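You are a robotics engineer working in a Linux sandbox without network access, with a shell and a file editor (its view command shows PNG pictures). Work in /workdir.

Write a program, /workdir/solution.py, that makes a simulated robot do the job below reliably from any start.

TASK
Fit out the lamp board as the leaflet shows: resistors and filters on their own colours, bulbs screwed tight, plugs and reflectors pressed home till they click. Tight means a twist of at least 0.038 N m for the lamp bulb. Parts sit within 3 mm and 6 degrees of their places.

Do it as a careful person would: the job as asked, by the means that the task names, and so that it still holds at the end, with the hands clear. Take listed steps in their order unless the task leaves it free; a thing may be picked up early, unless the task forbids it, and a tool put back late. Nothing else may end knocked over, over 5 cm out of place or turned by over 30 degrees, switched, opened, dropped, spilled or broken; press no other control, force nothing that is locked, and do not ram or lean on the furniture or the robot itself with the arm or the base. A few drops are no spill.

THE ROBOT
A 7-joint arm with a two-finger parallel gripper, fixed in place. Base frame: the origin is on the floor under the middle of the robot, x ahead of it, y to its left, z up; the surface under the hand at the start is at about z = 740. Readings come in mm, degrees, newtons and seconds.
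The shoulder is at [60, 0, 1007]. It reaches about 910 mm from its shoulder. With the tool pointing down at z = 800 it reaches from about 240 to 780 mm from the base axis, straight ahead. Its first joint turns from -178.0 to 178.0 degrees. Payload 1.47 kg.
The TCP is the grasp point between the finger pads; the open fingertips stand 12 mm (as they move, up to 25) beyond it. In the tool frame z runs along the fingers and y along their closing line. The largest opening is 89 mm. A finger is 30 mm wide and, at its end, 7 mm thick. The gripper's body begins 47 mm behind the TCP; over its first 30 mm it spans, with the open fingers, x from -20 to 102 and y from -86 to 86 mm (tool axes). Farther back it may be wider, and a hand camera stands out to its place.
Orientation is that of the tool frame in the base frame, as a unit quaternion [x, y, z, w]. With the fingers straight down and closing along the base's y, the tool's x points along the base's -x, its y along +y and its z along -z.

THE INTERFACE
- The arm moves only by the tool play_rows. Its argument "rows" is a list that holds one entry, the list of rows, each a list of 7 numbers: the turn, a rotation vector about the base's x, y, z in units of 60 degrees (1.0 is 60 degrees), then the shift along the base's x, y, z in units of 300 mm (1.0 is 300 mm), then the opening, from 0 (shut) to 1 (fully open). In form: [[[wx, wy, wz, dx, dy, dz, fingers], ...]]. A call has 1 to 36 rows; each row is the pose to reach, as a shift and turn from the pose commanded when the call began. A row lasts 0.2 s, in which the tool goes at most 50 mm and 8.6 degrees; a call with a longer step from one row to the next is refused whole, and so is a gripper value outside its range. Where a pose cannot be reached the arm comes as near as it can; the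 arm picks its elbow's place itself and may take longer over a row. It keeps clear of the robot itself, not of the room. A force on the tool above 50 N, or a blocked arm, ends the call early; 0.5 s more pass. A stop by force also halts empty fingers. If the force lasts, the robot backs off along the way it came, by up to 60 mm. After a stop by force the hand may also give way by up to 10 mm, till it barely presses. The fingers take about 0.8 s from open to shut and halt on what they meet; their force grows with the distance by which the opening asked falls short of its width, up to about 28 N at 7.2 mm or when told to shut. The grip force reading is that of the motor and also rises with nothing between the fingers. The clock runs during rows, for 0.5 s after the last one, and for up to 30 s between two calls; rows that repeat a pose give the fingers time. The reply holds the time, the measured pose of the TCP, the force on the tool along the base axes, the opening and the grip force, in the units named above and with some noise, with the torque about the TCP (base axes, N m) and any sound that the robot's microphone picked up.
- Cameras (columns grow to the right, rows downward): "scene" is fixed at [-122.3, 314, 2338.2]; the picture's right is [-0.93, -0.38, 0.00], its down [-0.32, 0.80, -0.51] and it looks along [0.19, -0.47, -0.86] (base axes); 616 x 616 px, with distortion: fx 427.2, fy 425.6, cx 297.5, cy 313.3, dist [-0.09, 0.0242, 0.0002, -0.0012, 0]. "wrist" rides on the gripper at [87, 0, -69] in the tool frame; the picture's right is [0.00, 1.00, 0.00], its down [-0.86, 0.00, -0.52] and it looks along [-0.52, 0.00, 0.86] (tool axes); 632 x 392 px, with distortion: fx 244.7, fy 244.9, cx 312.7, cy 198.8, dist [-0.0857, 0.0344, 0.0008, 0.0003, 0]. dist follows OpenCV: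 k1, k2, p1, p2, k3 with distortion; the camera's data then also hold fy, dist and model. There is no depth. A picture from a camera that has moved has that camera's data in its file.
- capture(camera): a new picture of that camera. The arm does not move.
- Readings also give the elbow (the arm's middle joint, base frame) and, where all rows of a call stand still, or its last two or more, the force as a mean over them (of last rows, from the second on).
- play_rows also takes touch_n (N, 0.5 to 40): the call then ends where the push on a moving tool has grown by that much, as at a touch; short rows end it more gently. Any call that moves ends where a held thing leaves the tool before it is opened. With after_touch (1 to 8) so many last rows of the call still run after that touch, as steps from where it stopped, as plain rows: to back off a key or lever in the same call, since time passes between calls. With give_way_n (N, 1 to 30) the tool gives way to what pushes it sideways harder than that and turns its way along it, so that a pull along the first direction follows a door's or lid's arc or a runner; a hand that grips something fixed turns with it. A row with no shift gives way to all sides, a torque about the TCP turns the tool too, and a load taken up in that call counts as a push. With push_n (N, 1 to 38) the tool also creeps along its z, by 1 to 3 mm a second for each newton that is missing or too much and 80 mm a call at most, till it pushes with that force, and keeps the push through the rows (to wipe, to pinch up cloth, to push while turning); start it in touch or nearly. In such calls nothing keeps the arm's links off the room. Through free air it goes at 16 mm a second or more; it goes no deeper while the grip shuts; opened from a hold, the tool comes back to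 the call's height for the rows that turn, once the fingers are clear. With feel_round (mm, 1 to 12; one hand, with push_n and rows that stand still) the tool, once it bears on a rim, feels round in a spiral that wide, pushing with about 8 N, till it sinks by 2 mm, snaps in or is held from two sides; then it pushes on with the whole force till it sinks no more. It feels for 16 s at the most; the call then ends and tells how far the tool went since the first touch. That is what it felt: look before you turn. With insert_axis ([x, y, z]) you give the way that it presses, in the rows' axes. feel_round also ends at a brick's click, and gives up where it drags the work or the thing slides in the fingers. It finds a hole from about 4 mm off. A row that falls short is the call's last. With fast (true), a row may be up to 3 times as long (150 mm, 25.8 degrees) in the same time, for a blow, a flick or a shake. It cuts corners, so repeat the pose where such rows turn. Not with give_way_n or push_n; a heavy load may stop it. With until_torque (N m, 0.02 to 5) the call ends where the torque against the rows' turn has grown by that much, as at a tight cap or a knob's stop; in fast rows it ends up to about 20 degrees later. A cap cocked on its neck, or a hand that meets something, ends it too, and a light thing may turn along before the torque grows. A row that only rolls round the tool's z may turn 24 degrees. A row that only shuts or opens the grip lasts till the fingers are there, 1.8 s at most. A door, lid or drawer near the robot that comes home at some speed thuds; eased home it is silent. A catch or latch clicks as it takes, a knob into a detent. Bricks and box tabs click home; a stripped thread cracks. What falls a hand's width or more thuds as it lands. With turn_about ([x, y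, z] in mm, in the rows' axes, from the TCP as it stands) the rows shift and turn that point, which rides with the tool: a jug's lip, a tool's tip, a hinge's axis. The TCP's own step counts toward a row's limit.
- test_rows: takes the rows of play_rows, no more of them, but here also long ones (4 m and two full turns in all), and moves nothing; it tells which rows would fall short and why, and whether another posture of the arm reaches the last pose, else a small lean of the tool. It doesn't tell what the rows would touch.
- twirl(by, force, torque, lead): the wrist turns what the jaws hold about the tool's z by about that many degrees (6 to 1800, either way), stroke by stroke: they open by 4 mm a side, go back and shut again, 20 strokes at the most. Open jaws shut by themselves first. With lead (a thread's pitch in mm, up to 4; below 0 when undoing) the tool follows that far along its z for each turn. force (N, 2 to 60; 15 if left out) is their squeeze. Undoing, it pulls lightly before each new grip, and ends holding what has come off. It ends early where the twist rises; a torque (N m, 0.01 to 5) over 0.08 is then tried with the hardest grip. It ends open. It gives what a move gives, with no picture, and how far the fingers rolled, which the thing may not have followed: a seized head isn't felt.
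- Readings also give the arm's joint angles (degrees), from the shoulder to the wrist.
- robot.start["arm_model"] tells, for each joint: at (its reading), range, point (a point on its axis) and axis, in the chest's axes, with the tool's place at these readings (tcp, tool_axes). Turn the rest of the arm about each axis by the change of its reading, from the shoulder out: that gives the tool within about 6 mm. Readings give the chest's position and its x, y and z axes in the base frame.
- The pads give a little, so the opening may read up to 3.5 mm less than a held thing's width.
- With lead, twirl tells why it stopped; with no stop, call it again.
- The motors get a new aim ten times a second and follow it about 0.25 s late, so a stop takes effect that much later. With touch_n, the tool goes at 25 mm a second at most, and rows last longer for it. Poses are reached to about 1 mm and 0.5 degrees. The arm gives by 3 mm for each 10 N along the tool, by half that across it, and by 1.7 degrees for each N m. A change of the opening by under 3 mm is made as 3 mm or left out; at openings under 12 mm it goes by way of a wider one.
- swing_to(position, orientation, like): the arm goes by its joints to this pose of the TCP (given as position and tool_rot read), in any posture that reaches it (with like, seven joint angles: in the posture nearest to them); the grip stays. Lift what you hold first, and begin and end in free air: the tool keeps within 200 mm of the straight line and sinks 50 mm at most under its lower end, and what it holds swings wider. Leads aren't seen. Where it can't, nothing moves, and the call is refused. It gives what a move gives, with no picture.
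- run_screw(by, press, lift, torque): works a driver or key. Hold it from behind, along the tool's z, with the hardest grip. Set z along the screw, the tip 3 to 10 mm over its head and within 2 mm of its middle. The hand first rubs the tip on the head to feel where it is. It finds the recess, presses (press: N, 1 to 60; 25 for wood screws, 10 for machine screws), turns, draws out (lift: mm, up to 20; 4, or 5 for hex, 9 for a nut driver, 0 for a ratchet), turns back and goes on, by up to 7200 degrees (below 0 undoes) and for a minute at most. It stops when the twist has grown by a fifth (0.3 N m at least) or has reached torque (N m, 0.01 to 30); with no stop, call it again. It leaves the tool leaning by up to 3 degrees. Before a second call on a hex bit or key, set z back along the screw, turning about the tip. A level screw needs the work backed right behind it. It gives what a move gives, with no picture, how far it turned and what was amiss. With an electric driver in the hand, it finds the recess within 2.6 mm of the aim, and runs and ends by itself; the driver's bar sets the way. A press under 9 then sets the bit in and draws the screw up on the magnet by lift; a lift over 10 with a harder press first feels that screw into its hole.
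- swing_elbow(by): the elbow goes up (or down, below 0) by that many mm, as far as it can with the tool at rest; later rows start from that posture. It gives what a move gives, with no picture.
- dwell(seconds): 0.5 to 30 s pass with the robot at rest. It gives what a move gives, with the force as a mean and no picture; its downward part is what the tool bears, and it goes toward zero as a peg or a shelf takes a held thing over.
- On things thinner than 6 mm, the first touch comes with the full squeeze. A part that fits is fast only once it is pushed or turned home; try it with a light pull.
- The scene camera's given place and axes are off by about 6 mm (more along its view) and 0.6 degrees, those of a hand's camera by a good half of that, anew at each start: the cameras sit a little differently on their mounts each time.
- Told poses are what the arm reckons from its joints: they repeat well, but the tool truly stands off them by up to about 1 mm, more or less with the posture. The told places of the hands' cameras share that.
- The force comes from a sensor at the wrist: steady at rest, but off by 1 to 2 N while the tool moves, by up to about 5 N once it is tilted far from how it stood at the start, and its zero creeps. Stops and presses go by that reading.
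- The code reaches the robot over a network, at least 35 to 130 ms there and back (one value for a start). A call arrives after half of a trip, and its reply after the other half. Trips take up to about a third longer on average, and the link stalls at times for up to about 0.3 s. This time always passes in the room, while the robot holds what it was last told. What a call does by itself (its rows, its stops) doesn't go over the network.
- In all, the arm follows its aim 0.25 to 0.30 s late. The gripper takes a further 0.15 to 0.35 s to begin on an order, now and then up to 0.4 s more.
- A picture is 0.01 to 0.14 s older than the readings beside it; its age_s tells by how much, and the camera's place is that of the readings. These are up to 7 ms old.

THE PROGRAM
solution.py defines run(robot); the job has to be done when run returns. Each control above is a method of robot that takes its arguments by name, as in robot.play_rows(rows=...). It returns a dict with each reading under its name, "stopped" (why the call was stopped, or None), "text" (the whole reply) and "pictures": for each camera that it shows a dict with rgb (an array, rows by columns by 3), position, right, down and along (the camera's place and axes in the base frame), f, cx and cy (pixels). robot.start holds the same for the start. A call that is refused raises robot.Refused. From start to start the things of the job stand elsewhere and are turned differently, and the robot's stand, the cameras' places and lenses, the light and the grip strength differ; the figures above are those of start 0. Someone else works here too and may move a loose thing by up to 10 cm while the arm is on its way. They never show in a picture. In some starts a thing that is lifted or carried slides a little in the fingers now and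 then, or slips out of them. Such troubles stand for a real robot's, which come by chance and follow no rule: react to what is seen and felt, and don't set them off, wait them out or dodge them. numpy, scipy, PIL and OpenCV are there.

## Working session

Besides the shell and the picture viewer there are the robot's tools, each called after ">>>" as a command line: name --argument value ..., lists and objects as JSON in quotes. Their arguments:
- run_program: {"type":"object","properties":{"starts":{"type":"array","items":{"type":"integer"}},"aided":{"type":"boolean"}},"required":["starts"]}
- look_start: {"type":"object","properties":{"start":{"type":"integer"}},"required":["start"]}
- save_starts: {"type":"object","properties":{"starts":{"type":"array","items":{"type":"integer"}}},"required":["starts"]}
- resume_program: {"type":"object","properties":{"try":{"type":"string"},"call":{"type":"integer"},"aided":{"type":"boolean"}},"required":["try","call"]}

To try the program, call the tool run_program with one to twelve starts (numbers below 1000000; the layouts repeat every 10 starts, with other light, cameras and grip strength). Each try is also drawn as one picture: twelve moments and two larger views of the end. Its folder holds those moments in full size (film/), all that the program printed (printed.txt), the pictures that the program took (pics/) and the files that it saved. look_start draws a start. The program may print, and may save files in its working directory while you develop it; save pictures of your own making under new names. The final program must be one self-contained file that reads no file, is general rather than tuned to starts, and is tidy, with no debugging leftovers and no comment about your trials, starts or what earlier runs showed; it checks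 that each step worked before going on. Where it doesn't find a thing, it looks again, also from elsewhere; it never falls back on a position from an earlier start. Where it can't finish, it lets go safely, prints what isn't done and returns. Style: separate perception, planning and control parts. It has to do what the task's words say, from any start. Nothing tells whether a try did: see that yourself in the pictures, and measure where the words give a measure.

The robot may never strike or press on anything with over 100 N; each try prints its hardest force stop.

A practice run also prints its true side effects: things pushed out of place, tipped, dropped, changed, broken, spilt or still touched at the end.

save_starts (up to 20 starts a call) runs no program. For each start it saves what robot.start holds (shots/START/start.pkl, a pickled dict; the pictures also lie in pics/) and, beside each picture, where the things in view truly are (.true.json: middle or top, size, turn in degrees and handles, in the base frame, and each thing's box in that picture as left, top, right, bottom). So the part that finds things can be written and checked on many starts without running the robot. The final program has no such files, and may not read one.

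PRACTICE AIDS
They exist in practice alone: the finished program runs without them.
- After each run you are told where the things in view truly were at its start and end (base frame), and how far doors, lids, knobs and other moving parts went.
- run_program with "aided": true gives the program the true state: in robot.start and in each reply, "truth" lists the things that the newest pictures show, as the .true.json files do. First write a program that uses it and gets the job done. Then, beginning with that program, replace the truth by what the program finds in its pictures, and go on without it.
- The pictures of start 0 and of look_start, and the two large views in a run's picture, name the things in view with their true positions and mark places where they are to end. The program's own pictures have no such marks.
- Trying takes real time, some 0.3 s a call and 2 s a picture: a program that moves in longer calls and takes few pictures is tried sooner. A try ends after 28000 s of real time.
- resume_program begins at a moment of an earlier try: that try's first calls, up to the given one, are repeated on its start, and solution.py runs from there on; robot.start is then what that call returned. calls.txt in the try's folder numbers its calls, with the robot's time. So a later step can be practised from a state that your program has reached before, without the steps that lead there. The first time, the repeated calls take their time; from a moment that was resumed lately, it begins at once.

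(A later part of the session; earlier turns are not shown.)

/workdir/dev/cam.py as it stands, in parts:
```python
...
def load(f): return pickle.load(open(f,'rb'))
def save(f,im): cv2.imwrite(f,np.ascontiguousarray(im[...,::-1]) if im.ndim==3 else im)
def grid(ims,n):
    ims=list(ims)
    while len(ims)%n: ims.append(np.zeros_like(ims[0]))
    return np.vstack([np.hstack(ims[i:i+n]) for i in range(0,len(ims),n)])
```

View /workdir/dev/a.png

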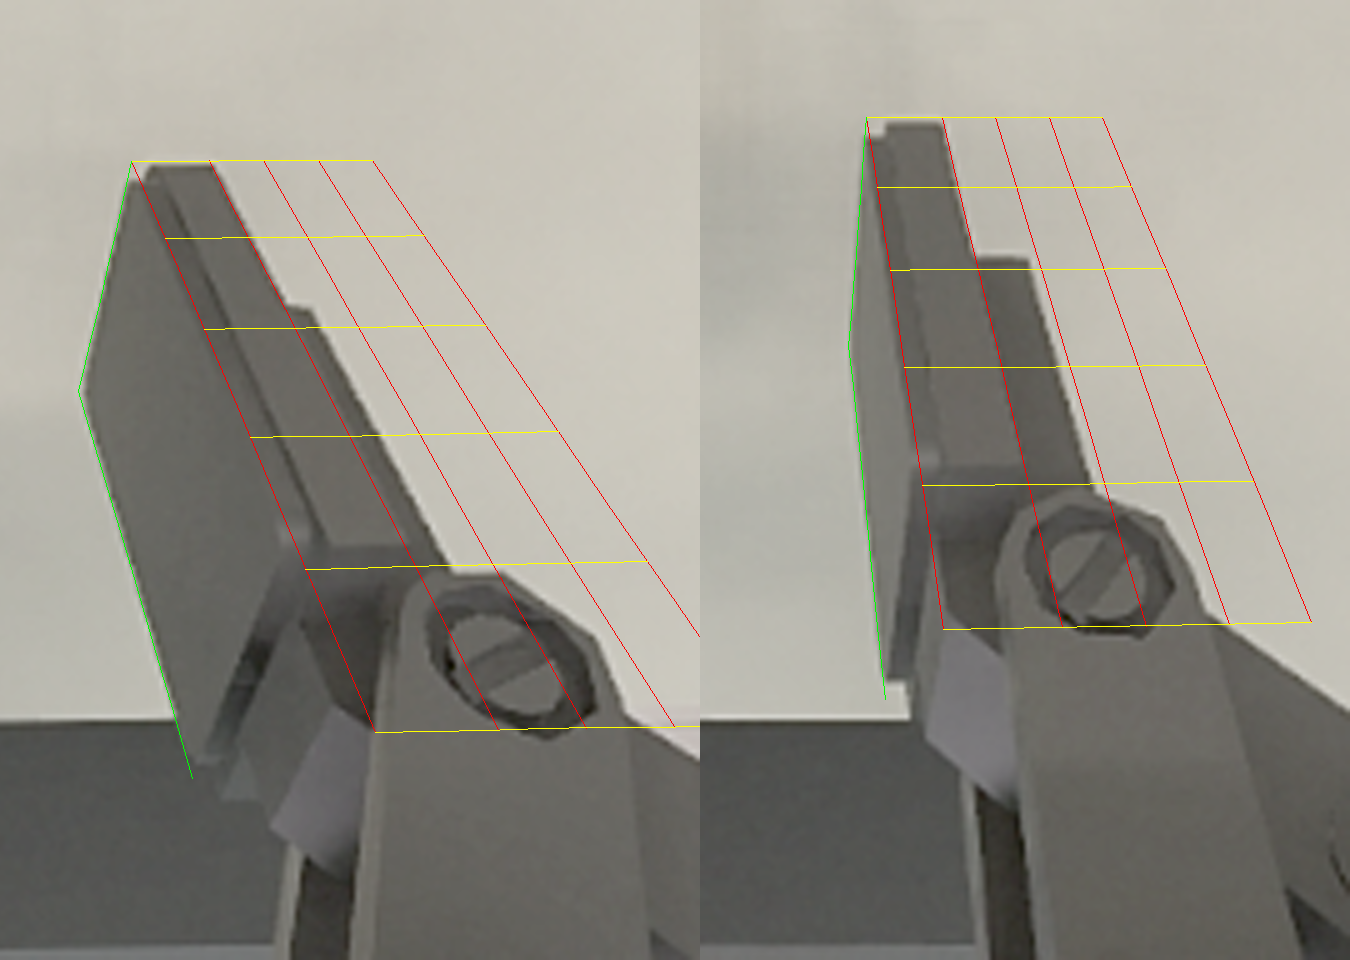

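```bash
cd /workdir
mkdir -p dev/src; cat > dev/src/00_head.py <<'E'
"""Fit out the lamp board in the leaflet's order: bulbs, reflectors, filters, resistors, links.

Parts of this file:
  geometry    frames, and the sizes of the kit and of the hand
  perception  finds the board, the racks, the parts and the clutter in wrist pictures
  planning    arm kinematics, collision checks, grasps and paths
  control     moves, guarded descents, presses
  job         the steps, each with its check and its way to recover

Lengths are in mm, angles in degrees, forces in N. A pose is a 4 x 4 matrix.
"""
import itertools
from dataclasses import dataclass, field

import cv2
import numpy as np
from scipy import ndimage
from scipy.optimize import least_squares
from scipy.spatial.transform import Rotation


# ======================================================================================
# Geometry
# ======================================================================================

UP = np.array([0.0, 0.0, 1.0])


def frame(position=(0, 0, 0), rotation=None):
    pose = np.eye(4)
    pose[:3, 3] = position
    if rotation is not None:
        pose[:3, :3] = rotation
    return pose


def shift(x, y, z):
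    return frame((x, y, z))


def turn(axis, angle):
    """A turn about the x, y or z axis, as a pose."""
    i, j = {"x": (1, 2), "y": (2, 0), "z": (0, 1)}[axis]
    c, s = np.cos(np.radians(angle)), np.sin(np.radians(angle))
    pose = np.eye(4)
    pose[i, i], pose[i, j], pose[j, i], pose[j, j] = c, -s, s, c
    return pose


def twist(step):
    """The pose of a shift (first three numbers) and a rotation vector (last three)."""
    return frame(step[:3], cv2.Rodrigues(np.radians(np.asarray(step[3:], float)))[0])


def inverse(pose):
    return frame(-pose[:3, :3].T @ pose[:3, 3], pose[:3, :3].T)


def apply(pose, points):
    return np.asarray(points, float) @ pose[:3, :3].T + pose[:3, 3]


def moved(pose, offset):
    """The pose shifted along the base axes."""
    return frame(offset) @ pose


def unit(vectors):
    vectors = np.asarray(vectors, float)
    return vectors / np.maximum(np.linalg.norm(vectors, axis=-1, keepdims=True), 1e-9)


def heading(vector):
    return float(np.degrees(np.arctan2(vector[1], vector[0])))


def wrap(angle):
    return (angle + 180.0) % 360.0 - 180.0


def turn_between(a, b):
    """The rotation vector, in base axes, that takes pose a's orientation to pose b's."""
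    return Rotation.from_matrix(b[:3, :3] @ a[:3, :3].T).as_rotvec(degrees=True)


def distance(a, b):
    return float(np.linalg.norm(a[:3, 3] - b[:3, 3]))


def between(a, b, count):
    """Evenly spaced poses on the straight way from a (left out) to b."""
    offset, rotation = b[:3, 3] - a[:3, 3], np.radians(turn_between(a, b))
    return [frame(a[:3, 3] + offset * k / count,
                  cv2.Rodrigues(rotation * k / count)[0] @ a[:3, :3])
            for k in range(1, count + 1)]


def hand_turn(yaw, lean=0.0):
    """The hand pointing down with its camera towards yaw; a positive lean raises the camera."""
    return turn("z", yaw) @ turn("y", -lean) @ turn("x", 180)


def box_corners(low, high):
    return np.array(list(itertools.product(*zip(low, high))), float)


def finger_reach(gap):
    """How far the fingertips stand beyond the TCP at this opening."""
    return float(np.interp(gap, [0, 8, 16, 24, 34, 40, 50, 70, 89],
                           [24.4, 25.0, 25.2, 25.2, 24.6, 24.2, 23.0, 18.7, 12.1]))

E
cat > dev/src/30_kin.py <<'E'

# ======================================================================================
# Planning: kinematics
# ======================================================================================

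class Kinematics:
    """The arm's chain, from the model that the robot gives. Works on many postures at once."""

    MARGIN = 9.0            # kept to the joints' ends
    LEAST_ELBOW = 27.0      # the arm counts as stretched below this bend
    LEAST_WRIST = 14.0      # the wrist is nearly singular below this bend

    def __init__(self, start):
        model = start["arm_model"]
        chest = frame(start["chest position"], np.array(start["chest axes"], float).T)
        self.at = np.array(model["at"], float)
        self.points = apply(chest, model["point"])
        self.axes = unit(model["axis"]) @ chest[:3, :3].T
        tool_axes = Rotation.from_matrix(np.array(model["tool_axes"], float).T).as_matrix()
        self.tool = chest @ frame(model["tcp"], tool_axes)
        self.low, self.high = np.array(model["range"], float).T + [[self.MARGIN], [-self.MARGIN]]
        self.low[3], self.low[5] = self.LEAST_ELBOW, self.LEAST_WRIST
        self.cross = np.array([np.cross(np.eye(3), axis) for axis in self.axes])

    def azimuth(self, position):
        return heading(np.asarray(position)[:2] - self.points[0, :2])

    def forward(self, joints):
        """Tool poses, and a point on and the direction of each joint's axis."""
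        angles = np.radians(np.atleast_2d(joints) - self.at)[:, :, None, None]
        turns = (np.eye(3) + np.sin(angles) * self.cross
                 + (1 - np.cos(angles)) * (self.cross @ self.cross))
        links = np.tile(np.eye(4), (len(turns), 7, 1, 1))
        links[..., :3, :3] = turns
        links[..., :3, 3] = self.points - np.einsum("nkij,kj->nki", turns, self.points)
        for k in range(1, 7):
            links[:, k] = links[:, k - 1] @ links[:, k]
        points = np.einsum("nkij,kj->nki", links[..., :3, :3], self.points) + links[..., :3, 3]
        axes = np.einsum("nkij,kj->nki", links[..., :3, :3], self.axes)
        return links[:, 6] @ self.tool, points, axes

    def solve(self, poses, seed=None):
        """Elbow-up postures for tool poses, and which of them the arm can take."""
        poses = np.asarray(poses, float).reshape(-1, 4, 4)
        if seed is None:
            joints = np.tile([0.0, 25.0, 0.0, 95.0, 0.0, 60.0, 0.0], (len(poses), 1))
            wrist = poses[:, :3, 3] - 200 * poses[:, :3, 2] - self.points[0]
            joints[:, 0] = np.degrees(np.arctan2(wrist[:, 1], wrist[:, 0]))
            spin = np.swapaxes(self.forward(joints)[0][:, :3, :3], 1, 2) @ poses[:, :3, :3]
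            joints[:, 6] = np.degrees(np.arctan2(spin[:, 1, 0] - spin[:, 0, 1],
                                                 spin[:, 0, 0] + spin[:, 1, 1]))
        else:
            joints = np.array(np.broadcast_to(seed, (len(poses), 7)), float)
        for _ in range(30):
            tools, points, axes = self.forward(joints)
            turns = poses[:, :3, :3] @ np.swapaxes(tools[:, :3, :3], 1, 2)
            error = np.hstack([(poses[:, :3, 3] - tools[:, :3, 3]) / 300,
                               Rotation.from_matrix(turns).as_rotvec()])
            if np.abs(error).max() < 2e-4:
                break
            jacobian = np.concatenate([np.cross(axes, tools[:, None, :3, 3] - points) / 300, axes], 2)
            jacobian[:, 2] = 0
            gram = np.swapaxes(jacobian, 1, 2) @ jacobian + 5e-4 * np.eye(6)
            step = (jacobian @ np.linalg.solve(gram, error[..., None]))[..., 0]
            joints += np.degrees(step / np.maximum(np.abs(step).max(1, keepdims=True) / 0.4, 1))
            joints[:, 3] = np.maximum(joints[:, 3], self.LEAST_ELBOW - 5)
            joints[:, 5] = np.maximum(joints[:, 5], self.LEAST_WRIST - 5)
        if seed is None:
            joints[:, 6] = wrap(joints[:, 6])
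        within = np.all((joints >= self.low) & (joints <= self.high), axis=1)
        return joints, within & (np.abs(error).max(1) < 2e-3)

E
cat dev/src/00_head.py dev/src/30_kin.py > dev/core0.py; cat > dev/t1.py <<'E'
import sys,time; sys.path.insert(0,'/workdir/dev')
from core0 import *
import pickle
np.set_printoptions(precision=1,suppress=True,linewidth=200)
k=Kinematics(pickle.load(open('/workdir/shots/0/start.pkl','rb')))
for j4 in (0,10,20,27,34,45): print(j4,np.linalg.norm(k.forward([0,0,0,j4,0,50,0])[1][0,4]-k.points[0]).round(1),end='; ')
print(k.solve(shift(780,0,800)@hand_turn(0)))
for c,lean in (((788,348,768),20),((788,348,768),25),((788,348,768),30),((705,385,815),0),((705,385,815),10),((705,385,815),15),((705,385,875),15),((705,385,875),20),((705,335,875),10),((715,-409,768),10),((715,-409,768),15),((696,-441,768),15),((720,-170,860),0),((720,-170,900),0)):
    az=k.azimuth(c); print(c,lean,*k.solve(frame(c)@hand_turn(az,lean)), k.solve(frame(c)@hand_turn(az,lean)@turn('z',90))[1])
t=time.time(); k.solve([shift(600,0,800)@hand_turn(y,10) for y in range(360)]); print(time.time()-t)
for p in((380,0),(380,200),(400,-200),(350,250),(420,0)):
  for y in (90,110,70): print(p,y,*k.solve(shift(*p,765)@hand_turn(k.azimuth(p)+y,65)))
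E
python3 dev/t1.py
```

```text
0 636.1; 10 644.8; 20 648.7; 27 648.5; 34 645.9; 45 637.0; (array([[ 0. , 69.6,  0. , 35.2,  0. , 75.1,  0. ]]), array([ True]))
(788, 348, 768) 20 [[25.6 84.3  0.  22.   0.  55.3 -0. ]] [False] [False]
(788, 348, 768) 25 [[25.6 71.5  0.  46.2  0.  37.3 -0. ]] [ True] [ True]
(788, 348, 768) 30 [[25.6 67.3  0.  56.7  0.  25.9 -0. ]] [ True] [ True]
(705, 385, 815) 0 [[30.9 75.8  0.  22.   0.  81.4 -0. ]] [False] [False]
(705, 385, 815) 10 [[30.9 63.3  0.  47.1  0.  59.6 -0. ]] [ True] [ True]
(705, 385, 815) 15 [[30.9 57.   0.  60.5  0.  47.6 -0. ]] [ True] [ True]
(705, 385, 875) 15 [[30.9 53.1  0.  57.3  0.  54.5 -0. ]] [ True] [ True]
(705, 385, 875) 20 [[30.9 48.3  0.  67.8  0.  43.8 -0. ]] [ True] [ True]
(705, 335, 875) 10 [[27.5 51.1  0.  59.1  0.  59.8 -0. ]] [ True] [ True]
(715, -409, 768) 10 [[-32.   87.3   0.   22.    0.   71.8  -0. ]] [False] [False]
(715, -409, 768) 15 [[-32.   68.8   0.   46.6   0.   49.5  -0. ]] [ True] [ True]
(696, -441, 768) 15 [[-34.7  69.7   0.   45.    0.   50.3  -0. ]] [ True] [ True]
(720, -170, 860) 0 [[-14.4  49.8   0.   61.    0.   69.2  -0. ]] [ True] [ True]
(720, -170, 900) 0 [[-14.4  48.6   0.   56.5   0.   74.9  -0. ]] [ True] [ True]
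0.01888728141784668
(380, 0) 90 [[ -32.6   28.     0.   135.2   52.3   74.8 -165.3]] [ True]
(380, 0) 110 [[ -27.1   34.     0.   123.1   38.5   82.6 -164.5]] [ True]
(380, 0) 70 [[ -36.1   22.     0.   147.3   69.5   68.4 -168.9]] [False]
(380, 200) 90 [[   3.3   33.     0.   125.4   54.8   76.6 -160.6]] [ True]
(380, 200) 110 [[   7.6   40.     0.   111.4   40.4   86.1 -160. ]] [ True]
(380, 200) 70 [[   1.3   26.3    0.   138.7   73.    68.6 -164.2]] [ True]
(400, -200) 90 [[ -58.2   34.6    0.   122.3   55.3   77.1 -159.1]] [ True]
(400, -200) 110 [[ -54.2   42.     0.   107.7   40.9   87.3 -158.6]] [ True]
(400, -200) 70 [[ -59.9   27.7    0.   136.    73.7   68.7 -162.7]] [ True]
(350, 250) 90 [[  12.4   33.5    0.   124.4   55.    76.8 -160.1]] [ True]
(350, 250) 110 [[  16.6   40.6    0.   110.2   40.6   86.5 -159.5]] [ True]
(350, 250) 70 [[  10.4   26.7    0.   137.9   73.2   68.6 -163.7]] [ True]
(420, 0) 90 [[ -29.8   31.4    0.   128.4   54.1   76.  -162.1]] [ True]
(420, 0) 110 [[ -25.2   38.1    0.   115.1   39.9   85.  -161.4]] [ True]
(420, 0) 70 [[ -32.2   24.9    0.   141.4   72.1   68.6 -165.7]] [ True]
```

```bash
cd /workdir; sed -i 's/LEAST_ELBOW = 27.0 /LEAST_ELBOW = 38.0 /' dev/src/30_kin.py; cat dev/src/00_head.py dev/src/30_kin.py > solution.py; cat >> solution.py <<'E'
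import pickle
def run(robot):
    k=Kinematics(robot.start); st={'o':robot.start}; views=[]; seen={}
    def swing(T):
        q,ok=k.solve(T)
        if not ok[0]: return False
        try: st['o']=robot.swing_to(position=T[:3,3].tolist(),orientation=Rotation.from_matrix(T[:3,:3]).as_quat().tolist(),like=q[0].tolist())
        except robot.Refused as e: print('refused',e); return False
        if st['o']['stopped']: print('stop',st['o']['stopped'])
        return True
    def snap(tag):
        o=robot.capture(camera='wrist'); r={a:b for a,b in st['o'].items() if a not in('pictures','truth')}
        views.append(dict(tag=tag,pic=o['pictures']['wrist'],reading=r))
        for t in o['truth']: seen[(t['name'],tuple(np.round(np.array(t['centre'])/15)))]=t
    def cam_pose(cam,yaw,lean):
        T=hand_turn(yaw,lean); T[:3,3]=np.array(cam)-T[:3,:3]@[87,0,-69]; return T
    def aimed(c,yaw,lean,d):
        T=hand_turn(yaw,lean); return cam_pose(np.array(c)-d*(T[:3,:3]@[-.517,0,.856]),yaw,lean)
    swing(shift(450,0,1000)@hand_turn(0))
    st['o']=robot.play_rows(rows=[[[0,0,0,0,0,0,0.1]]*2])
    for x,y,z,lean in ((500,0,1060,22),(480,-300,1060,22),(700,-340,1010,31),(730,-120,1010,31),(730,120,1010,31),(700,340,1010,31),(480,300,1060,22)):
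        print(swing(cam_pose((x,y,z),k.azimuth((x,y)),lean)),end=' '); snap('survey')
    b=[t for t in seen.values() if t['name']=='lamp board'][0]; c=np.array([*b['centre'][:2],772.])
    for yaw in (-135,-45,45,135):
        for lean in (0,10,20):
            if swing(aimed(c,k.azimuth(c)+yaw,lean,220)): snap('board'); break
    parts=sorted([t for t in seen.values() if 'plug'==t['name'][-4:] or t['name']=='lamp bulb'],key=lambda t:-t['centre'][1])
    for i,t in enumerate(parts):
        c=np.array(t['centre'],float); az=k.azimuth(c)
        for s in ((1,-1) if i%2 else (-1,1)):
            for yaw,lean in ((50,12),(45,20),(35,25),(25,31),(15,35)):
                T=aimed(c,az+s*yaw,lean,225); T[:2,3]+=s*25*np.array([-np.sin(np.radians(az)),np.cos(np.radians(az))])
                if swing(T): snap(('part',t['name'],t['centre'])); break
            else: print('no view',t)
    pickle.dump(dict(views=views,truth=list(seen.values())),open('data.pkl','wb'))
    print(len(parts),len(views))
E
```

```text
(no output)
```

>>> run_program --starts '[0]' --aided true

```text
start 0: the program ran to its end; ended at 75 s after 60 calls; force stops 0; side effects: none; picture: runs/012_start0/film.png
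truly, at the start (base frame, mm): lamp board middle [573.0, -95.0, 762.0], turned 8.0 degrees; red filter middle [620.0, 91.0, 769.0], turned -90.0 degrees; green filter middle [620.0, 235.0, 769.0], turned -90.0 degrees; blue filter middle [620.0, 163.0, 769.0], turned -90.0 degrees; link plug middle [555.0, -287.0, 768.0], turned -90.0 degrees; red resistor plug middle [715.0, -409.0, 748.0], turned -94.0 degrees; lamp bulb middle [543.0, 325.0, 748.0], turned 48.0 degrees; reflector tube middle [705.0, 235.0, 785.0], turned -90.0 degrees; link plug middle [486.0, -290.0, 748.0], turned 86.0 degrees; green resistor plug middle [713.0, -369.0, 748.0], turned -104.0 degrees; lamp bulb middle [487.0, 242.0, 748.0], turned -133.0 degrees; reflector tube middle [705.0, 163.0, 785.0], turned -90.0 degrees; link plug middle [555.0, -407.0, 768.0], turned -90.0 degrees; blue resistor plug middle [482.0, -397.0, 748.0], turned -170.0 degrees; lamp bulb middle [574.0, 38.0, 748.0], turned -24.0 degrees; reflector tube middle [705.0, 91.0, 785.0], turned -90.0 degrees
truly, at the end (base frame, mm): lamp board middle [573.0, -95.0, 762.0], turned 8.0 degrees; red filter middle [620.0, 91.0, 769.0], turned -90.0 degrees; green filter middle [620.0, 235.0, 769.0], turned -90.0 degrees; blue filter middle [620.0, 163.0, 769.0], turned -90.0 degrees; link plug middle [555.0, -287.0, 768.0], turned -90.0 degrees; red resistor plug middle [715.0, -409.0, 748.0], turned -94.0 degrees; lamp bulb middle [543.0, 325.0, 748.0], turned 48.0 degrees; reflector tube middle [705.0, 235.0, 785.0], turned -90.0 degrees; link plug middle [486.0, -290.0, 748.0], turned 86.0 degrees; green resistor plug middle [713.0, -369.0, 748.0], turned -104.0 degrees; lamp bulb middle [487.0, 242.0, 748.0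], turned -133.0 degrees; reflector tube middle [705.0, 163.0, 785.0], turned -90.0 degrees; link plug middle [555.0, -407.0, 768.0], turned -90.0 degrees; lamp bulb middle [574.0, 38.0, 748.0], turned -24.0 degrees; reflector tube middle [705.0, 91.0, 785.0], turned -90.0 degrees; plug rack middle [600.0, -347.0, 751.0], turned -90.0 degrees
True True True True True True True 9 29
```

```bash
cd /workdir; cat > dev/t1.py <<'E'
import sys; sys.path.insert(0,'/workdir/dev')
from cam import *
import glob
d=load(sorted(glob.glob('/workdir/runs/*/data.pkl'))[-1])
save('/workdir/dev/a.png',cv2.resize(grid([v['pic']['rgb'] for v in d['views'][:15]],3),None,fx=.68,fy=.68,interpolation=cv2.INTER_AREA))
E
python3 dev/t1.py
```

```text
(no output)
```

View /workdir/dev/a.png

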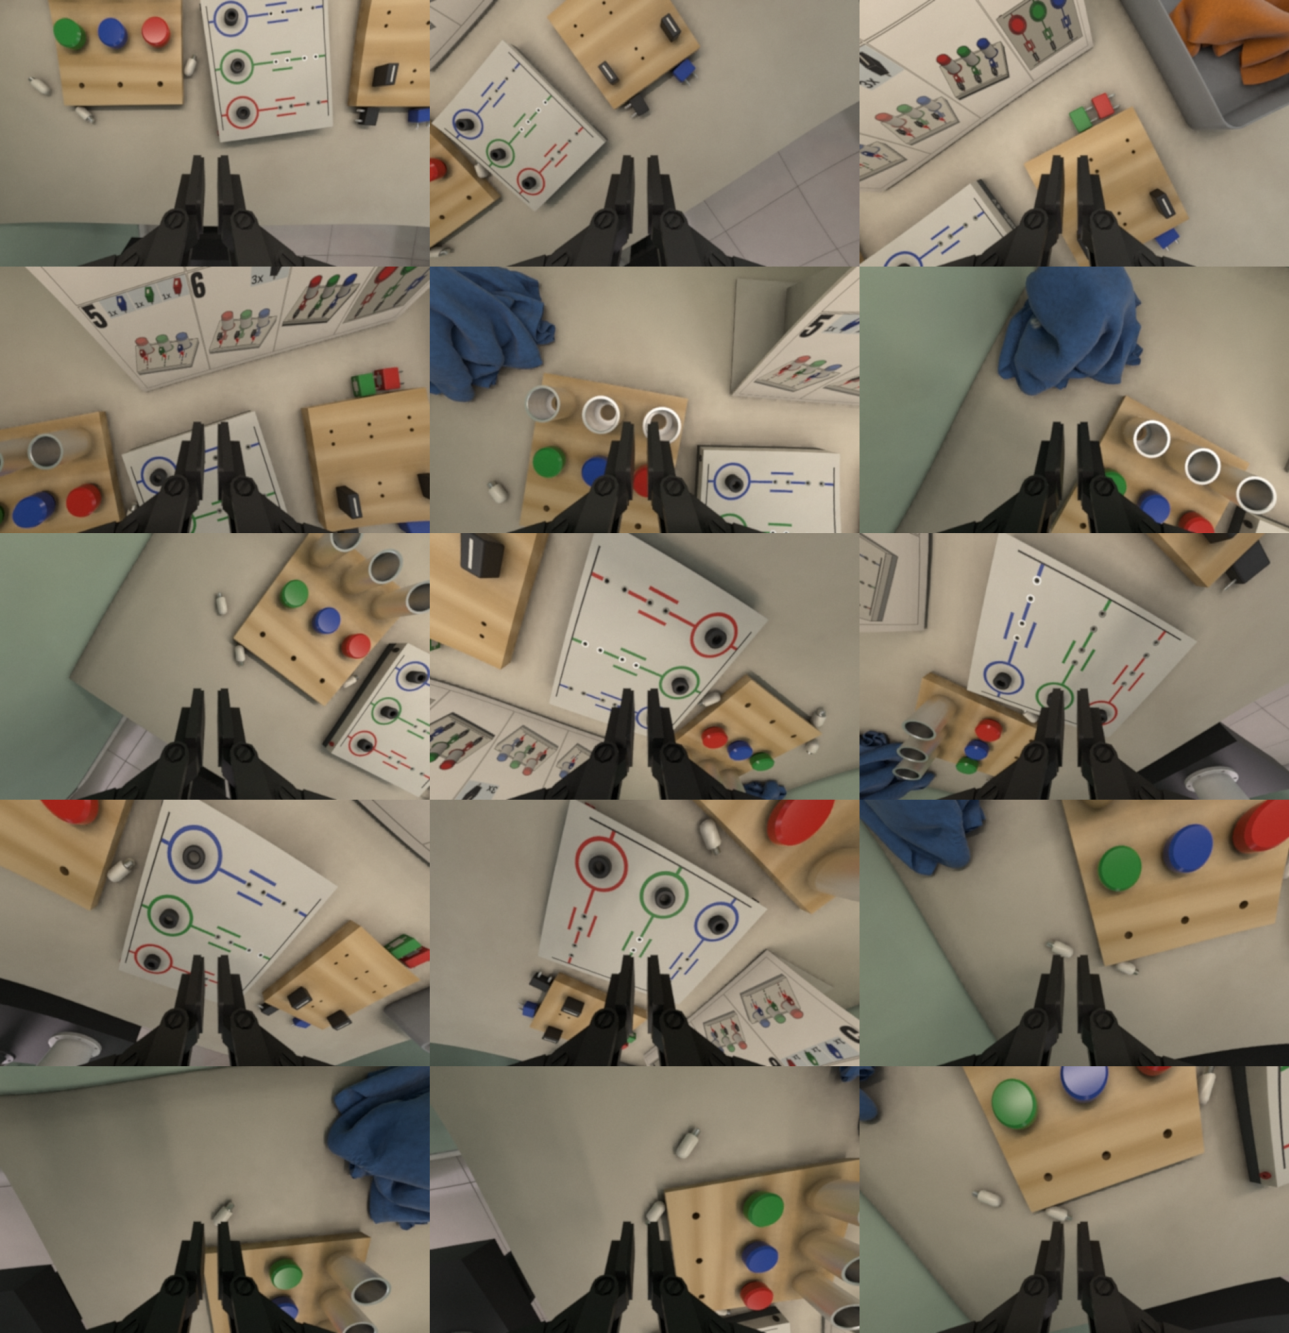

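```bash
cd /workdir; ls; ls dev dev/src runs
```

```text
dev
pics
runs
shots
solution.py
start0
dev:
a.png
b.png
ba3.pkl
ba4.pkl
base.py
board.npy
c.png
cam.py
core0.py
exp.py
exp8.py
kin.py
list_truth.py
sheet.py
src
t1.py
t2.py
w_a.png
w_b.png

dev/src:
00_head.py
30_kin.py

runs:
002_start1
003_start1
004_start1
005_start1
006_start1
007_start1
008_start1
009_start1
010_start1
011_start1
012_start0
```

```bash
cd /workdir; cat solution.py
```

```text
"""Fit out the lamp board in the leaflet's order: bulbs, reflectors, filters, resistors, links.

Parts of this file:
  geometry    frames, and the sizes of the kit and of the hand
  perception  finds the board, the racks, the parts and the clutter in wrist pictures
  planning    arm kinematics, collision checks, grasps and paths
  control     moves, guarded descents, presses
  job         the steps, each with its check and its way to recover

Lengths are in mm, angles in degrees, forces in N. A pose is a 4 x 4 matrix.
"""
import itertools
from dataclasses import dataclass, field

import cv2
import numpy as np
from scipy import ndimage
from scipy.optimize import least_squares
from scipy.spatial.transform import Rotation


# ======================================================================================
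# Geometry
# ======================================================================================

UP = np.array([0.0, 0.0, 1.0])


def frame(position=(0, 0, 0), rotation=None):
    pose = np.eye(4)
    pose[:3, 3] = position
    if rotation is not None:
        pose[:3, :3] = rotation
    return pose


def shift(x, y, z):
    return frame((x, y, z))


def turn(axis, angle):
    """A turn about the x, y or z axis, as a pose."""
    i, j = {"x": (1, 2), "y": (2, 0), "z": (0, 1)}[axis]
    c, s = np.cos(np.radians(angle)), np.sin(np.radians(angle))
    pose = np.eye(4)
    pose[i, i], pose[i, j], pose[j, i], pose[j, j] = c, -s, s, c
    return pose


def twist(step):
    """The pose of a shift (first three numbers) and a rotation vector (last three)."""
    return frame(step[:3], cv2.Rodrigues(np.radians(np.asarray(step[3:], float)))[0])


def inverse(pose):
    return frame(-pose[:3, :3].T @ pose[:3, 3], pose[:3, :3].T)


def apply(pose, points):
    return np.asarray(points, float) @ pose[:3, :3].T + pose[:3, 3]


def moved(pose, offset):
    """The pose shifted along the base axes."""
    return frame(offset) @ pose


def unit(vectors):
    vectors = np.asarray(vectors, float)
    return vectors / np.maximum(np.linalg.norm(vectors, axis=-1, keepdims=True), 1e-9)


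def heading(vector):
    return float(np.degrees(np.arctan2(vector[1], vector[0])))


def wrap(angle):
    return (angle + 180.0) % 360.0 - 180.0


def turn_between(a, b):
    """The rotation vector, in base axes, that takes pose a's orientation to pose b's."""
    return Rotation.from_matrix(b[:3, :3] @ a[:3, :3].T).as_rotvec(degrees=True)


def distance(a, b):
    return float(np.linalg.norm(a[:3, 3] - b[:3, 3]))


def between(a, b, count):
    """Evenly spaced poses on the straight way from a (left out) to b."""
    offset, rotation = b[:3, 3] - a[:3, 3], np.radians(turn_between(a, b))
    return [frame(a[:3, 3] + offset * k / count,
                  cv2.Rodrigues(rotation * k / count)[0] @ a[:3, :3])
            for k in range(1, count + 1)]


def hand_turn(yaw, lean=0.0):
    """The hand pointing down with its camera towards yaw; a positive lean raises the camera."""
    return turn("z", yaw) @ turn("y", -lean) @ turn("x", 180)


def box_corners(low, high):
    return np.array(list(itertools.product(*zip(low, high))), float)


def finger_reach(gap):
    """How far the fingertips stand beyond the TCP at this opening."""
    return float(np.interp(gap, [0, 8, 16, 24, 34, 40, 50, 70, 89],
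                           [24.4, 25.0, 25.2, 25.2, 24.6, 24.2, 23.0, 18.7, 12.1]))


# ======================================================================================
# Planning: kinematics
# ======================================================================================

class Kinematics:
    """The arm's chain, from the model that the robot gives. Works on many postures at once."""

    MARGIN = 9.0            # kept to the joints' ends
    LEAST_ELBOW = 38.0      # the arm counts as stretched below this bend
    LEAST_WRIST = 14.0      # the wrist is nearly singular below this bend

    def __init__(self, start):
        model = start["arm_model"]
        chest = frame(start["chest position"], np.array(start["chest axes"], float).T)
        self.at = np.array(model["at"], float)
        self.points = apply(chest, model["point"])
        self.axes = unit(model["axis"]) @ chest[:3, :3].T
        tool_axes = Rotation.from_matrix(np.array(model["tool_axes"], float).T).as_matrix()
        self.tool = chest @ frame(model["tcp"], tool_axes)
        self.low, self.high = np.array(model["range"], float).T + [[self.MARGIN], [-self.MARGIN]]
        self.low[3], self.low[5] = self.LEAST_ELBOW, self.LEAST_WRIST
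        self.cross = np.array([np.cross(np.eye(3), axis) for axis in self.axes])

    def azimuth(self, position):
        return heading(np.asarray(position)[:2] - self.points[0, :2])

    def forward(self, joints):
        """Tool poses, and a point on and the direction of each joint's axis."""
        angles = np.radians(np.atleast_2d(joints) - self.at)[:, :, None, None]
        turns = (np.eye(3) + np.sin(angles) * self.cross
                 + (1 - np.cos(angles)) * (self.cross @ self.cross))
        links = np.tile(np.eye(4), (len(turns), 7, 1, 1))
        links[..., :3, :3] = turns
        links[..., :3, 3] = self.points - np.einsum("nkij,kj->nki", turns, self.points)
        for k in range(1, 7):
            links[:, k] = links[:, k - 1] @ links[:, k]
        points = np.einsum("nkij,kj->nki", links[..., :3, :3], self.points) + links[..., :3, 3]
        axes = np.einsum("nkij,kj->nki", links[..., :3, :3], self.axes)
        return links[:, 6] @ self.tool, points, axes

    def solve(self, poses, seed=None):
        """Elbow-up postures for tool poses, and which of them the arm can take."""
        poses = np.asarray(poses, float).reshape(-1, 4, 4)
        if seed is None:
            joints = np.tile([0.0, 25.0, 0.0, 95.0, 0.0, 60.0, 0.0], (len(poses), 1))
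            wrist = poses[:, :3, 3] - 200 * poses[:, :3, 2] - self.points[0]
            joints[:, 0] = np.degrees(np.arctan2(wrist[:, 1], wrist[:, 0]))
            spin = np.swapaxes(self.forward(joints)[0][:, :3, :3], 1, 2) @ poses[:, :3, :3]
            joints[:, 6] = np.degrees(np.arctan2(spin[:, 1, 0] - spin[:, 0, 1],
                                                 spin[:, 0, 0] + spin[:, 1, 1]))
        else:
            joints = np.array(np.broadcast_to(seed, (len(poses), 7)), float)
        for _ in range(30):
            tools, points, axes = self.forward(joints)
            turns = poses[:, :3, :3] @ np.swapaxes(tools[:, :3, :3], 1, 2)
            error = np.hstack([(poses[:, :3, 3] - tools[:, :3, 3]) / 300,
                               Rotation.from_matrix(turns).as_rotvec()])
            if np.abs(error).max() < 2e-4:
                break
            jacobian = np.concatenate([np.cross(axes, tools[:, None, :3, 3] - points) / 300, axes], 2)
            jacobian[:, 2] = 0
            gram = np.swapaxes(jacobian, 1, 2) @ jacobian + 5e-4 * np.eye(6)
            step = (jacobian @ np.linalg.solve(gram, error[..., None]))[..., 0]
            joints += np.degrees(step / np.maximum(np.abs(step).max(1, keepdims=True) / 0.4, 1))
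            joints[:, 3] = np.maximum(joints[:, 3], self.LEAST_ELBOW - 5)
            joints[:, 5] = np.maximum(joints[:, 5], self.LEAST_WRIST - 5)
        if seed is None:
            joints[:, 6] = wrap(joints[:, 6])
        within = np.all((joints >= self.low) & (joints <= self.high), axis=1)
        return joints, within & (np.abs(error).max(1) < 2e-3)

import pickle
def run(robot):
    k=Kinematics(robot.start); st={'o':robot.start}; views=[]; seen={}
    def swing(T):
        q,ok=k.solve(T)
        if not ok[0]: return False
        try: st['o']=robot.swing_to(position=T[:3,3].tolist(),orientation=Rotation.from_matrix(T[:3,:3]).as_quat().tolist(),like=q[0].tolist())
        except robot.Refused as e: print('refused',e); return False
        if st['o']['stopped']: print('stop',st['o']['stopped'])
        return True
    def snap(tag):
        o=robot.capture(camera='wrist'); r={a:b for a,b in st['o'].items() if a not in('pictures','truth')}
        views.append(dict(tag=tag,pic=o['pictures']['wrist'],reading=r))
        for t in o['truth']: seen[(t['name'],tuple(np.round(np.array(t['centre'])/15)))]=t
    def cam_pose(cam,yaw,lean):
        T=hand_turn(yaw,lean); T[:3,3]=np.array(cam)-T[:3,:3]@[87,0,-69]; return T
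    def aimed(c,yaw,lean,d):
        T=hand_turn(yaw,lean); return cam_pose(np.array(c)-d*(T[:3,:3]@[-.517,0,.856]),yaw,lean)
    swing(shift(450,0,1000)@hand_turn(0))
    st['o']=robot.play_rows(rows=[[[0,0,0,0,0,0,0.1]]*2])
    for x,y,z,lean in ((500,0,1060,22),(480,-300,1060,22),(700,-340,1010,31),(730,-120,1010,31),(730,120,1010,31),(700,340,1010,31),(480,300,1060,22)):
        print(swing(cam_pose((x,y,z),k.azimuth((x,y)),lean)),end=' '); snap('survey')
    b=[t for t in seen.values() if t['name']=='lamp board'][0]; c=np.array([*b['centre'][:2],772.])
    for yaw in (-135,-45,45,135):
        for lean in (0,10,20):
            if swing(aimed(c,k.azimuth(c)+yaw,lean,220)): snap('board'); break
    parts=sorted([t for t in seen.values() if 'plug'==t['name'][-4:] or t['name']=='lamp bulb'],key=lambda t:-t['centre'][1])
    for i,t in enumerate(parts):
        c=np.array(t['centre'],float); az=k.azimuth(c)
        for s in ((1,-1) if i%2 else (-1,1)):
            for yaw,lean in ((50,12),(45,20),(35,25),(25,31),(15,35)):
                T=aimed(c,az+s*yaw,lean,225); T[:2,3]+=s*25*np.array([-np.sin(np.radians(az)),np.cos(np.radians(az))])
                if swing(T): snap(('part',t['name'],t['centre'])); break
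            else: print('no view',t)
    pickle.dump(dict(views=views,truth=list(seen.values())),open('data.pkl','wb'))
    print(len(parts),len(views))
```

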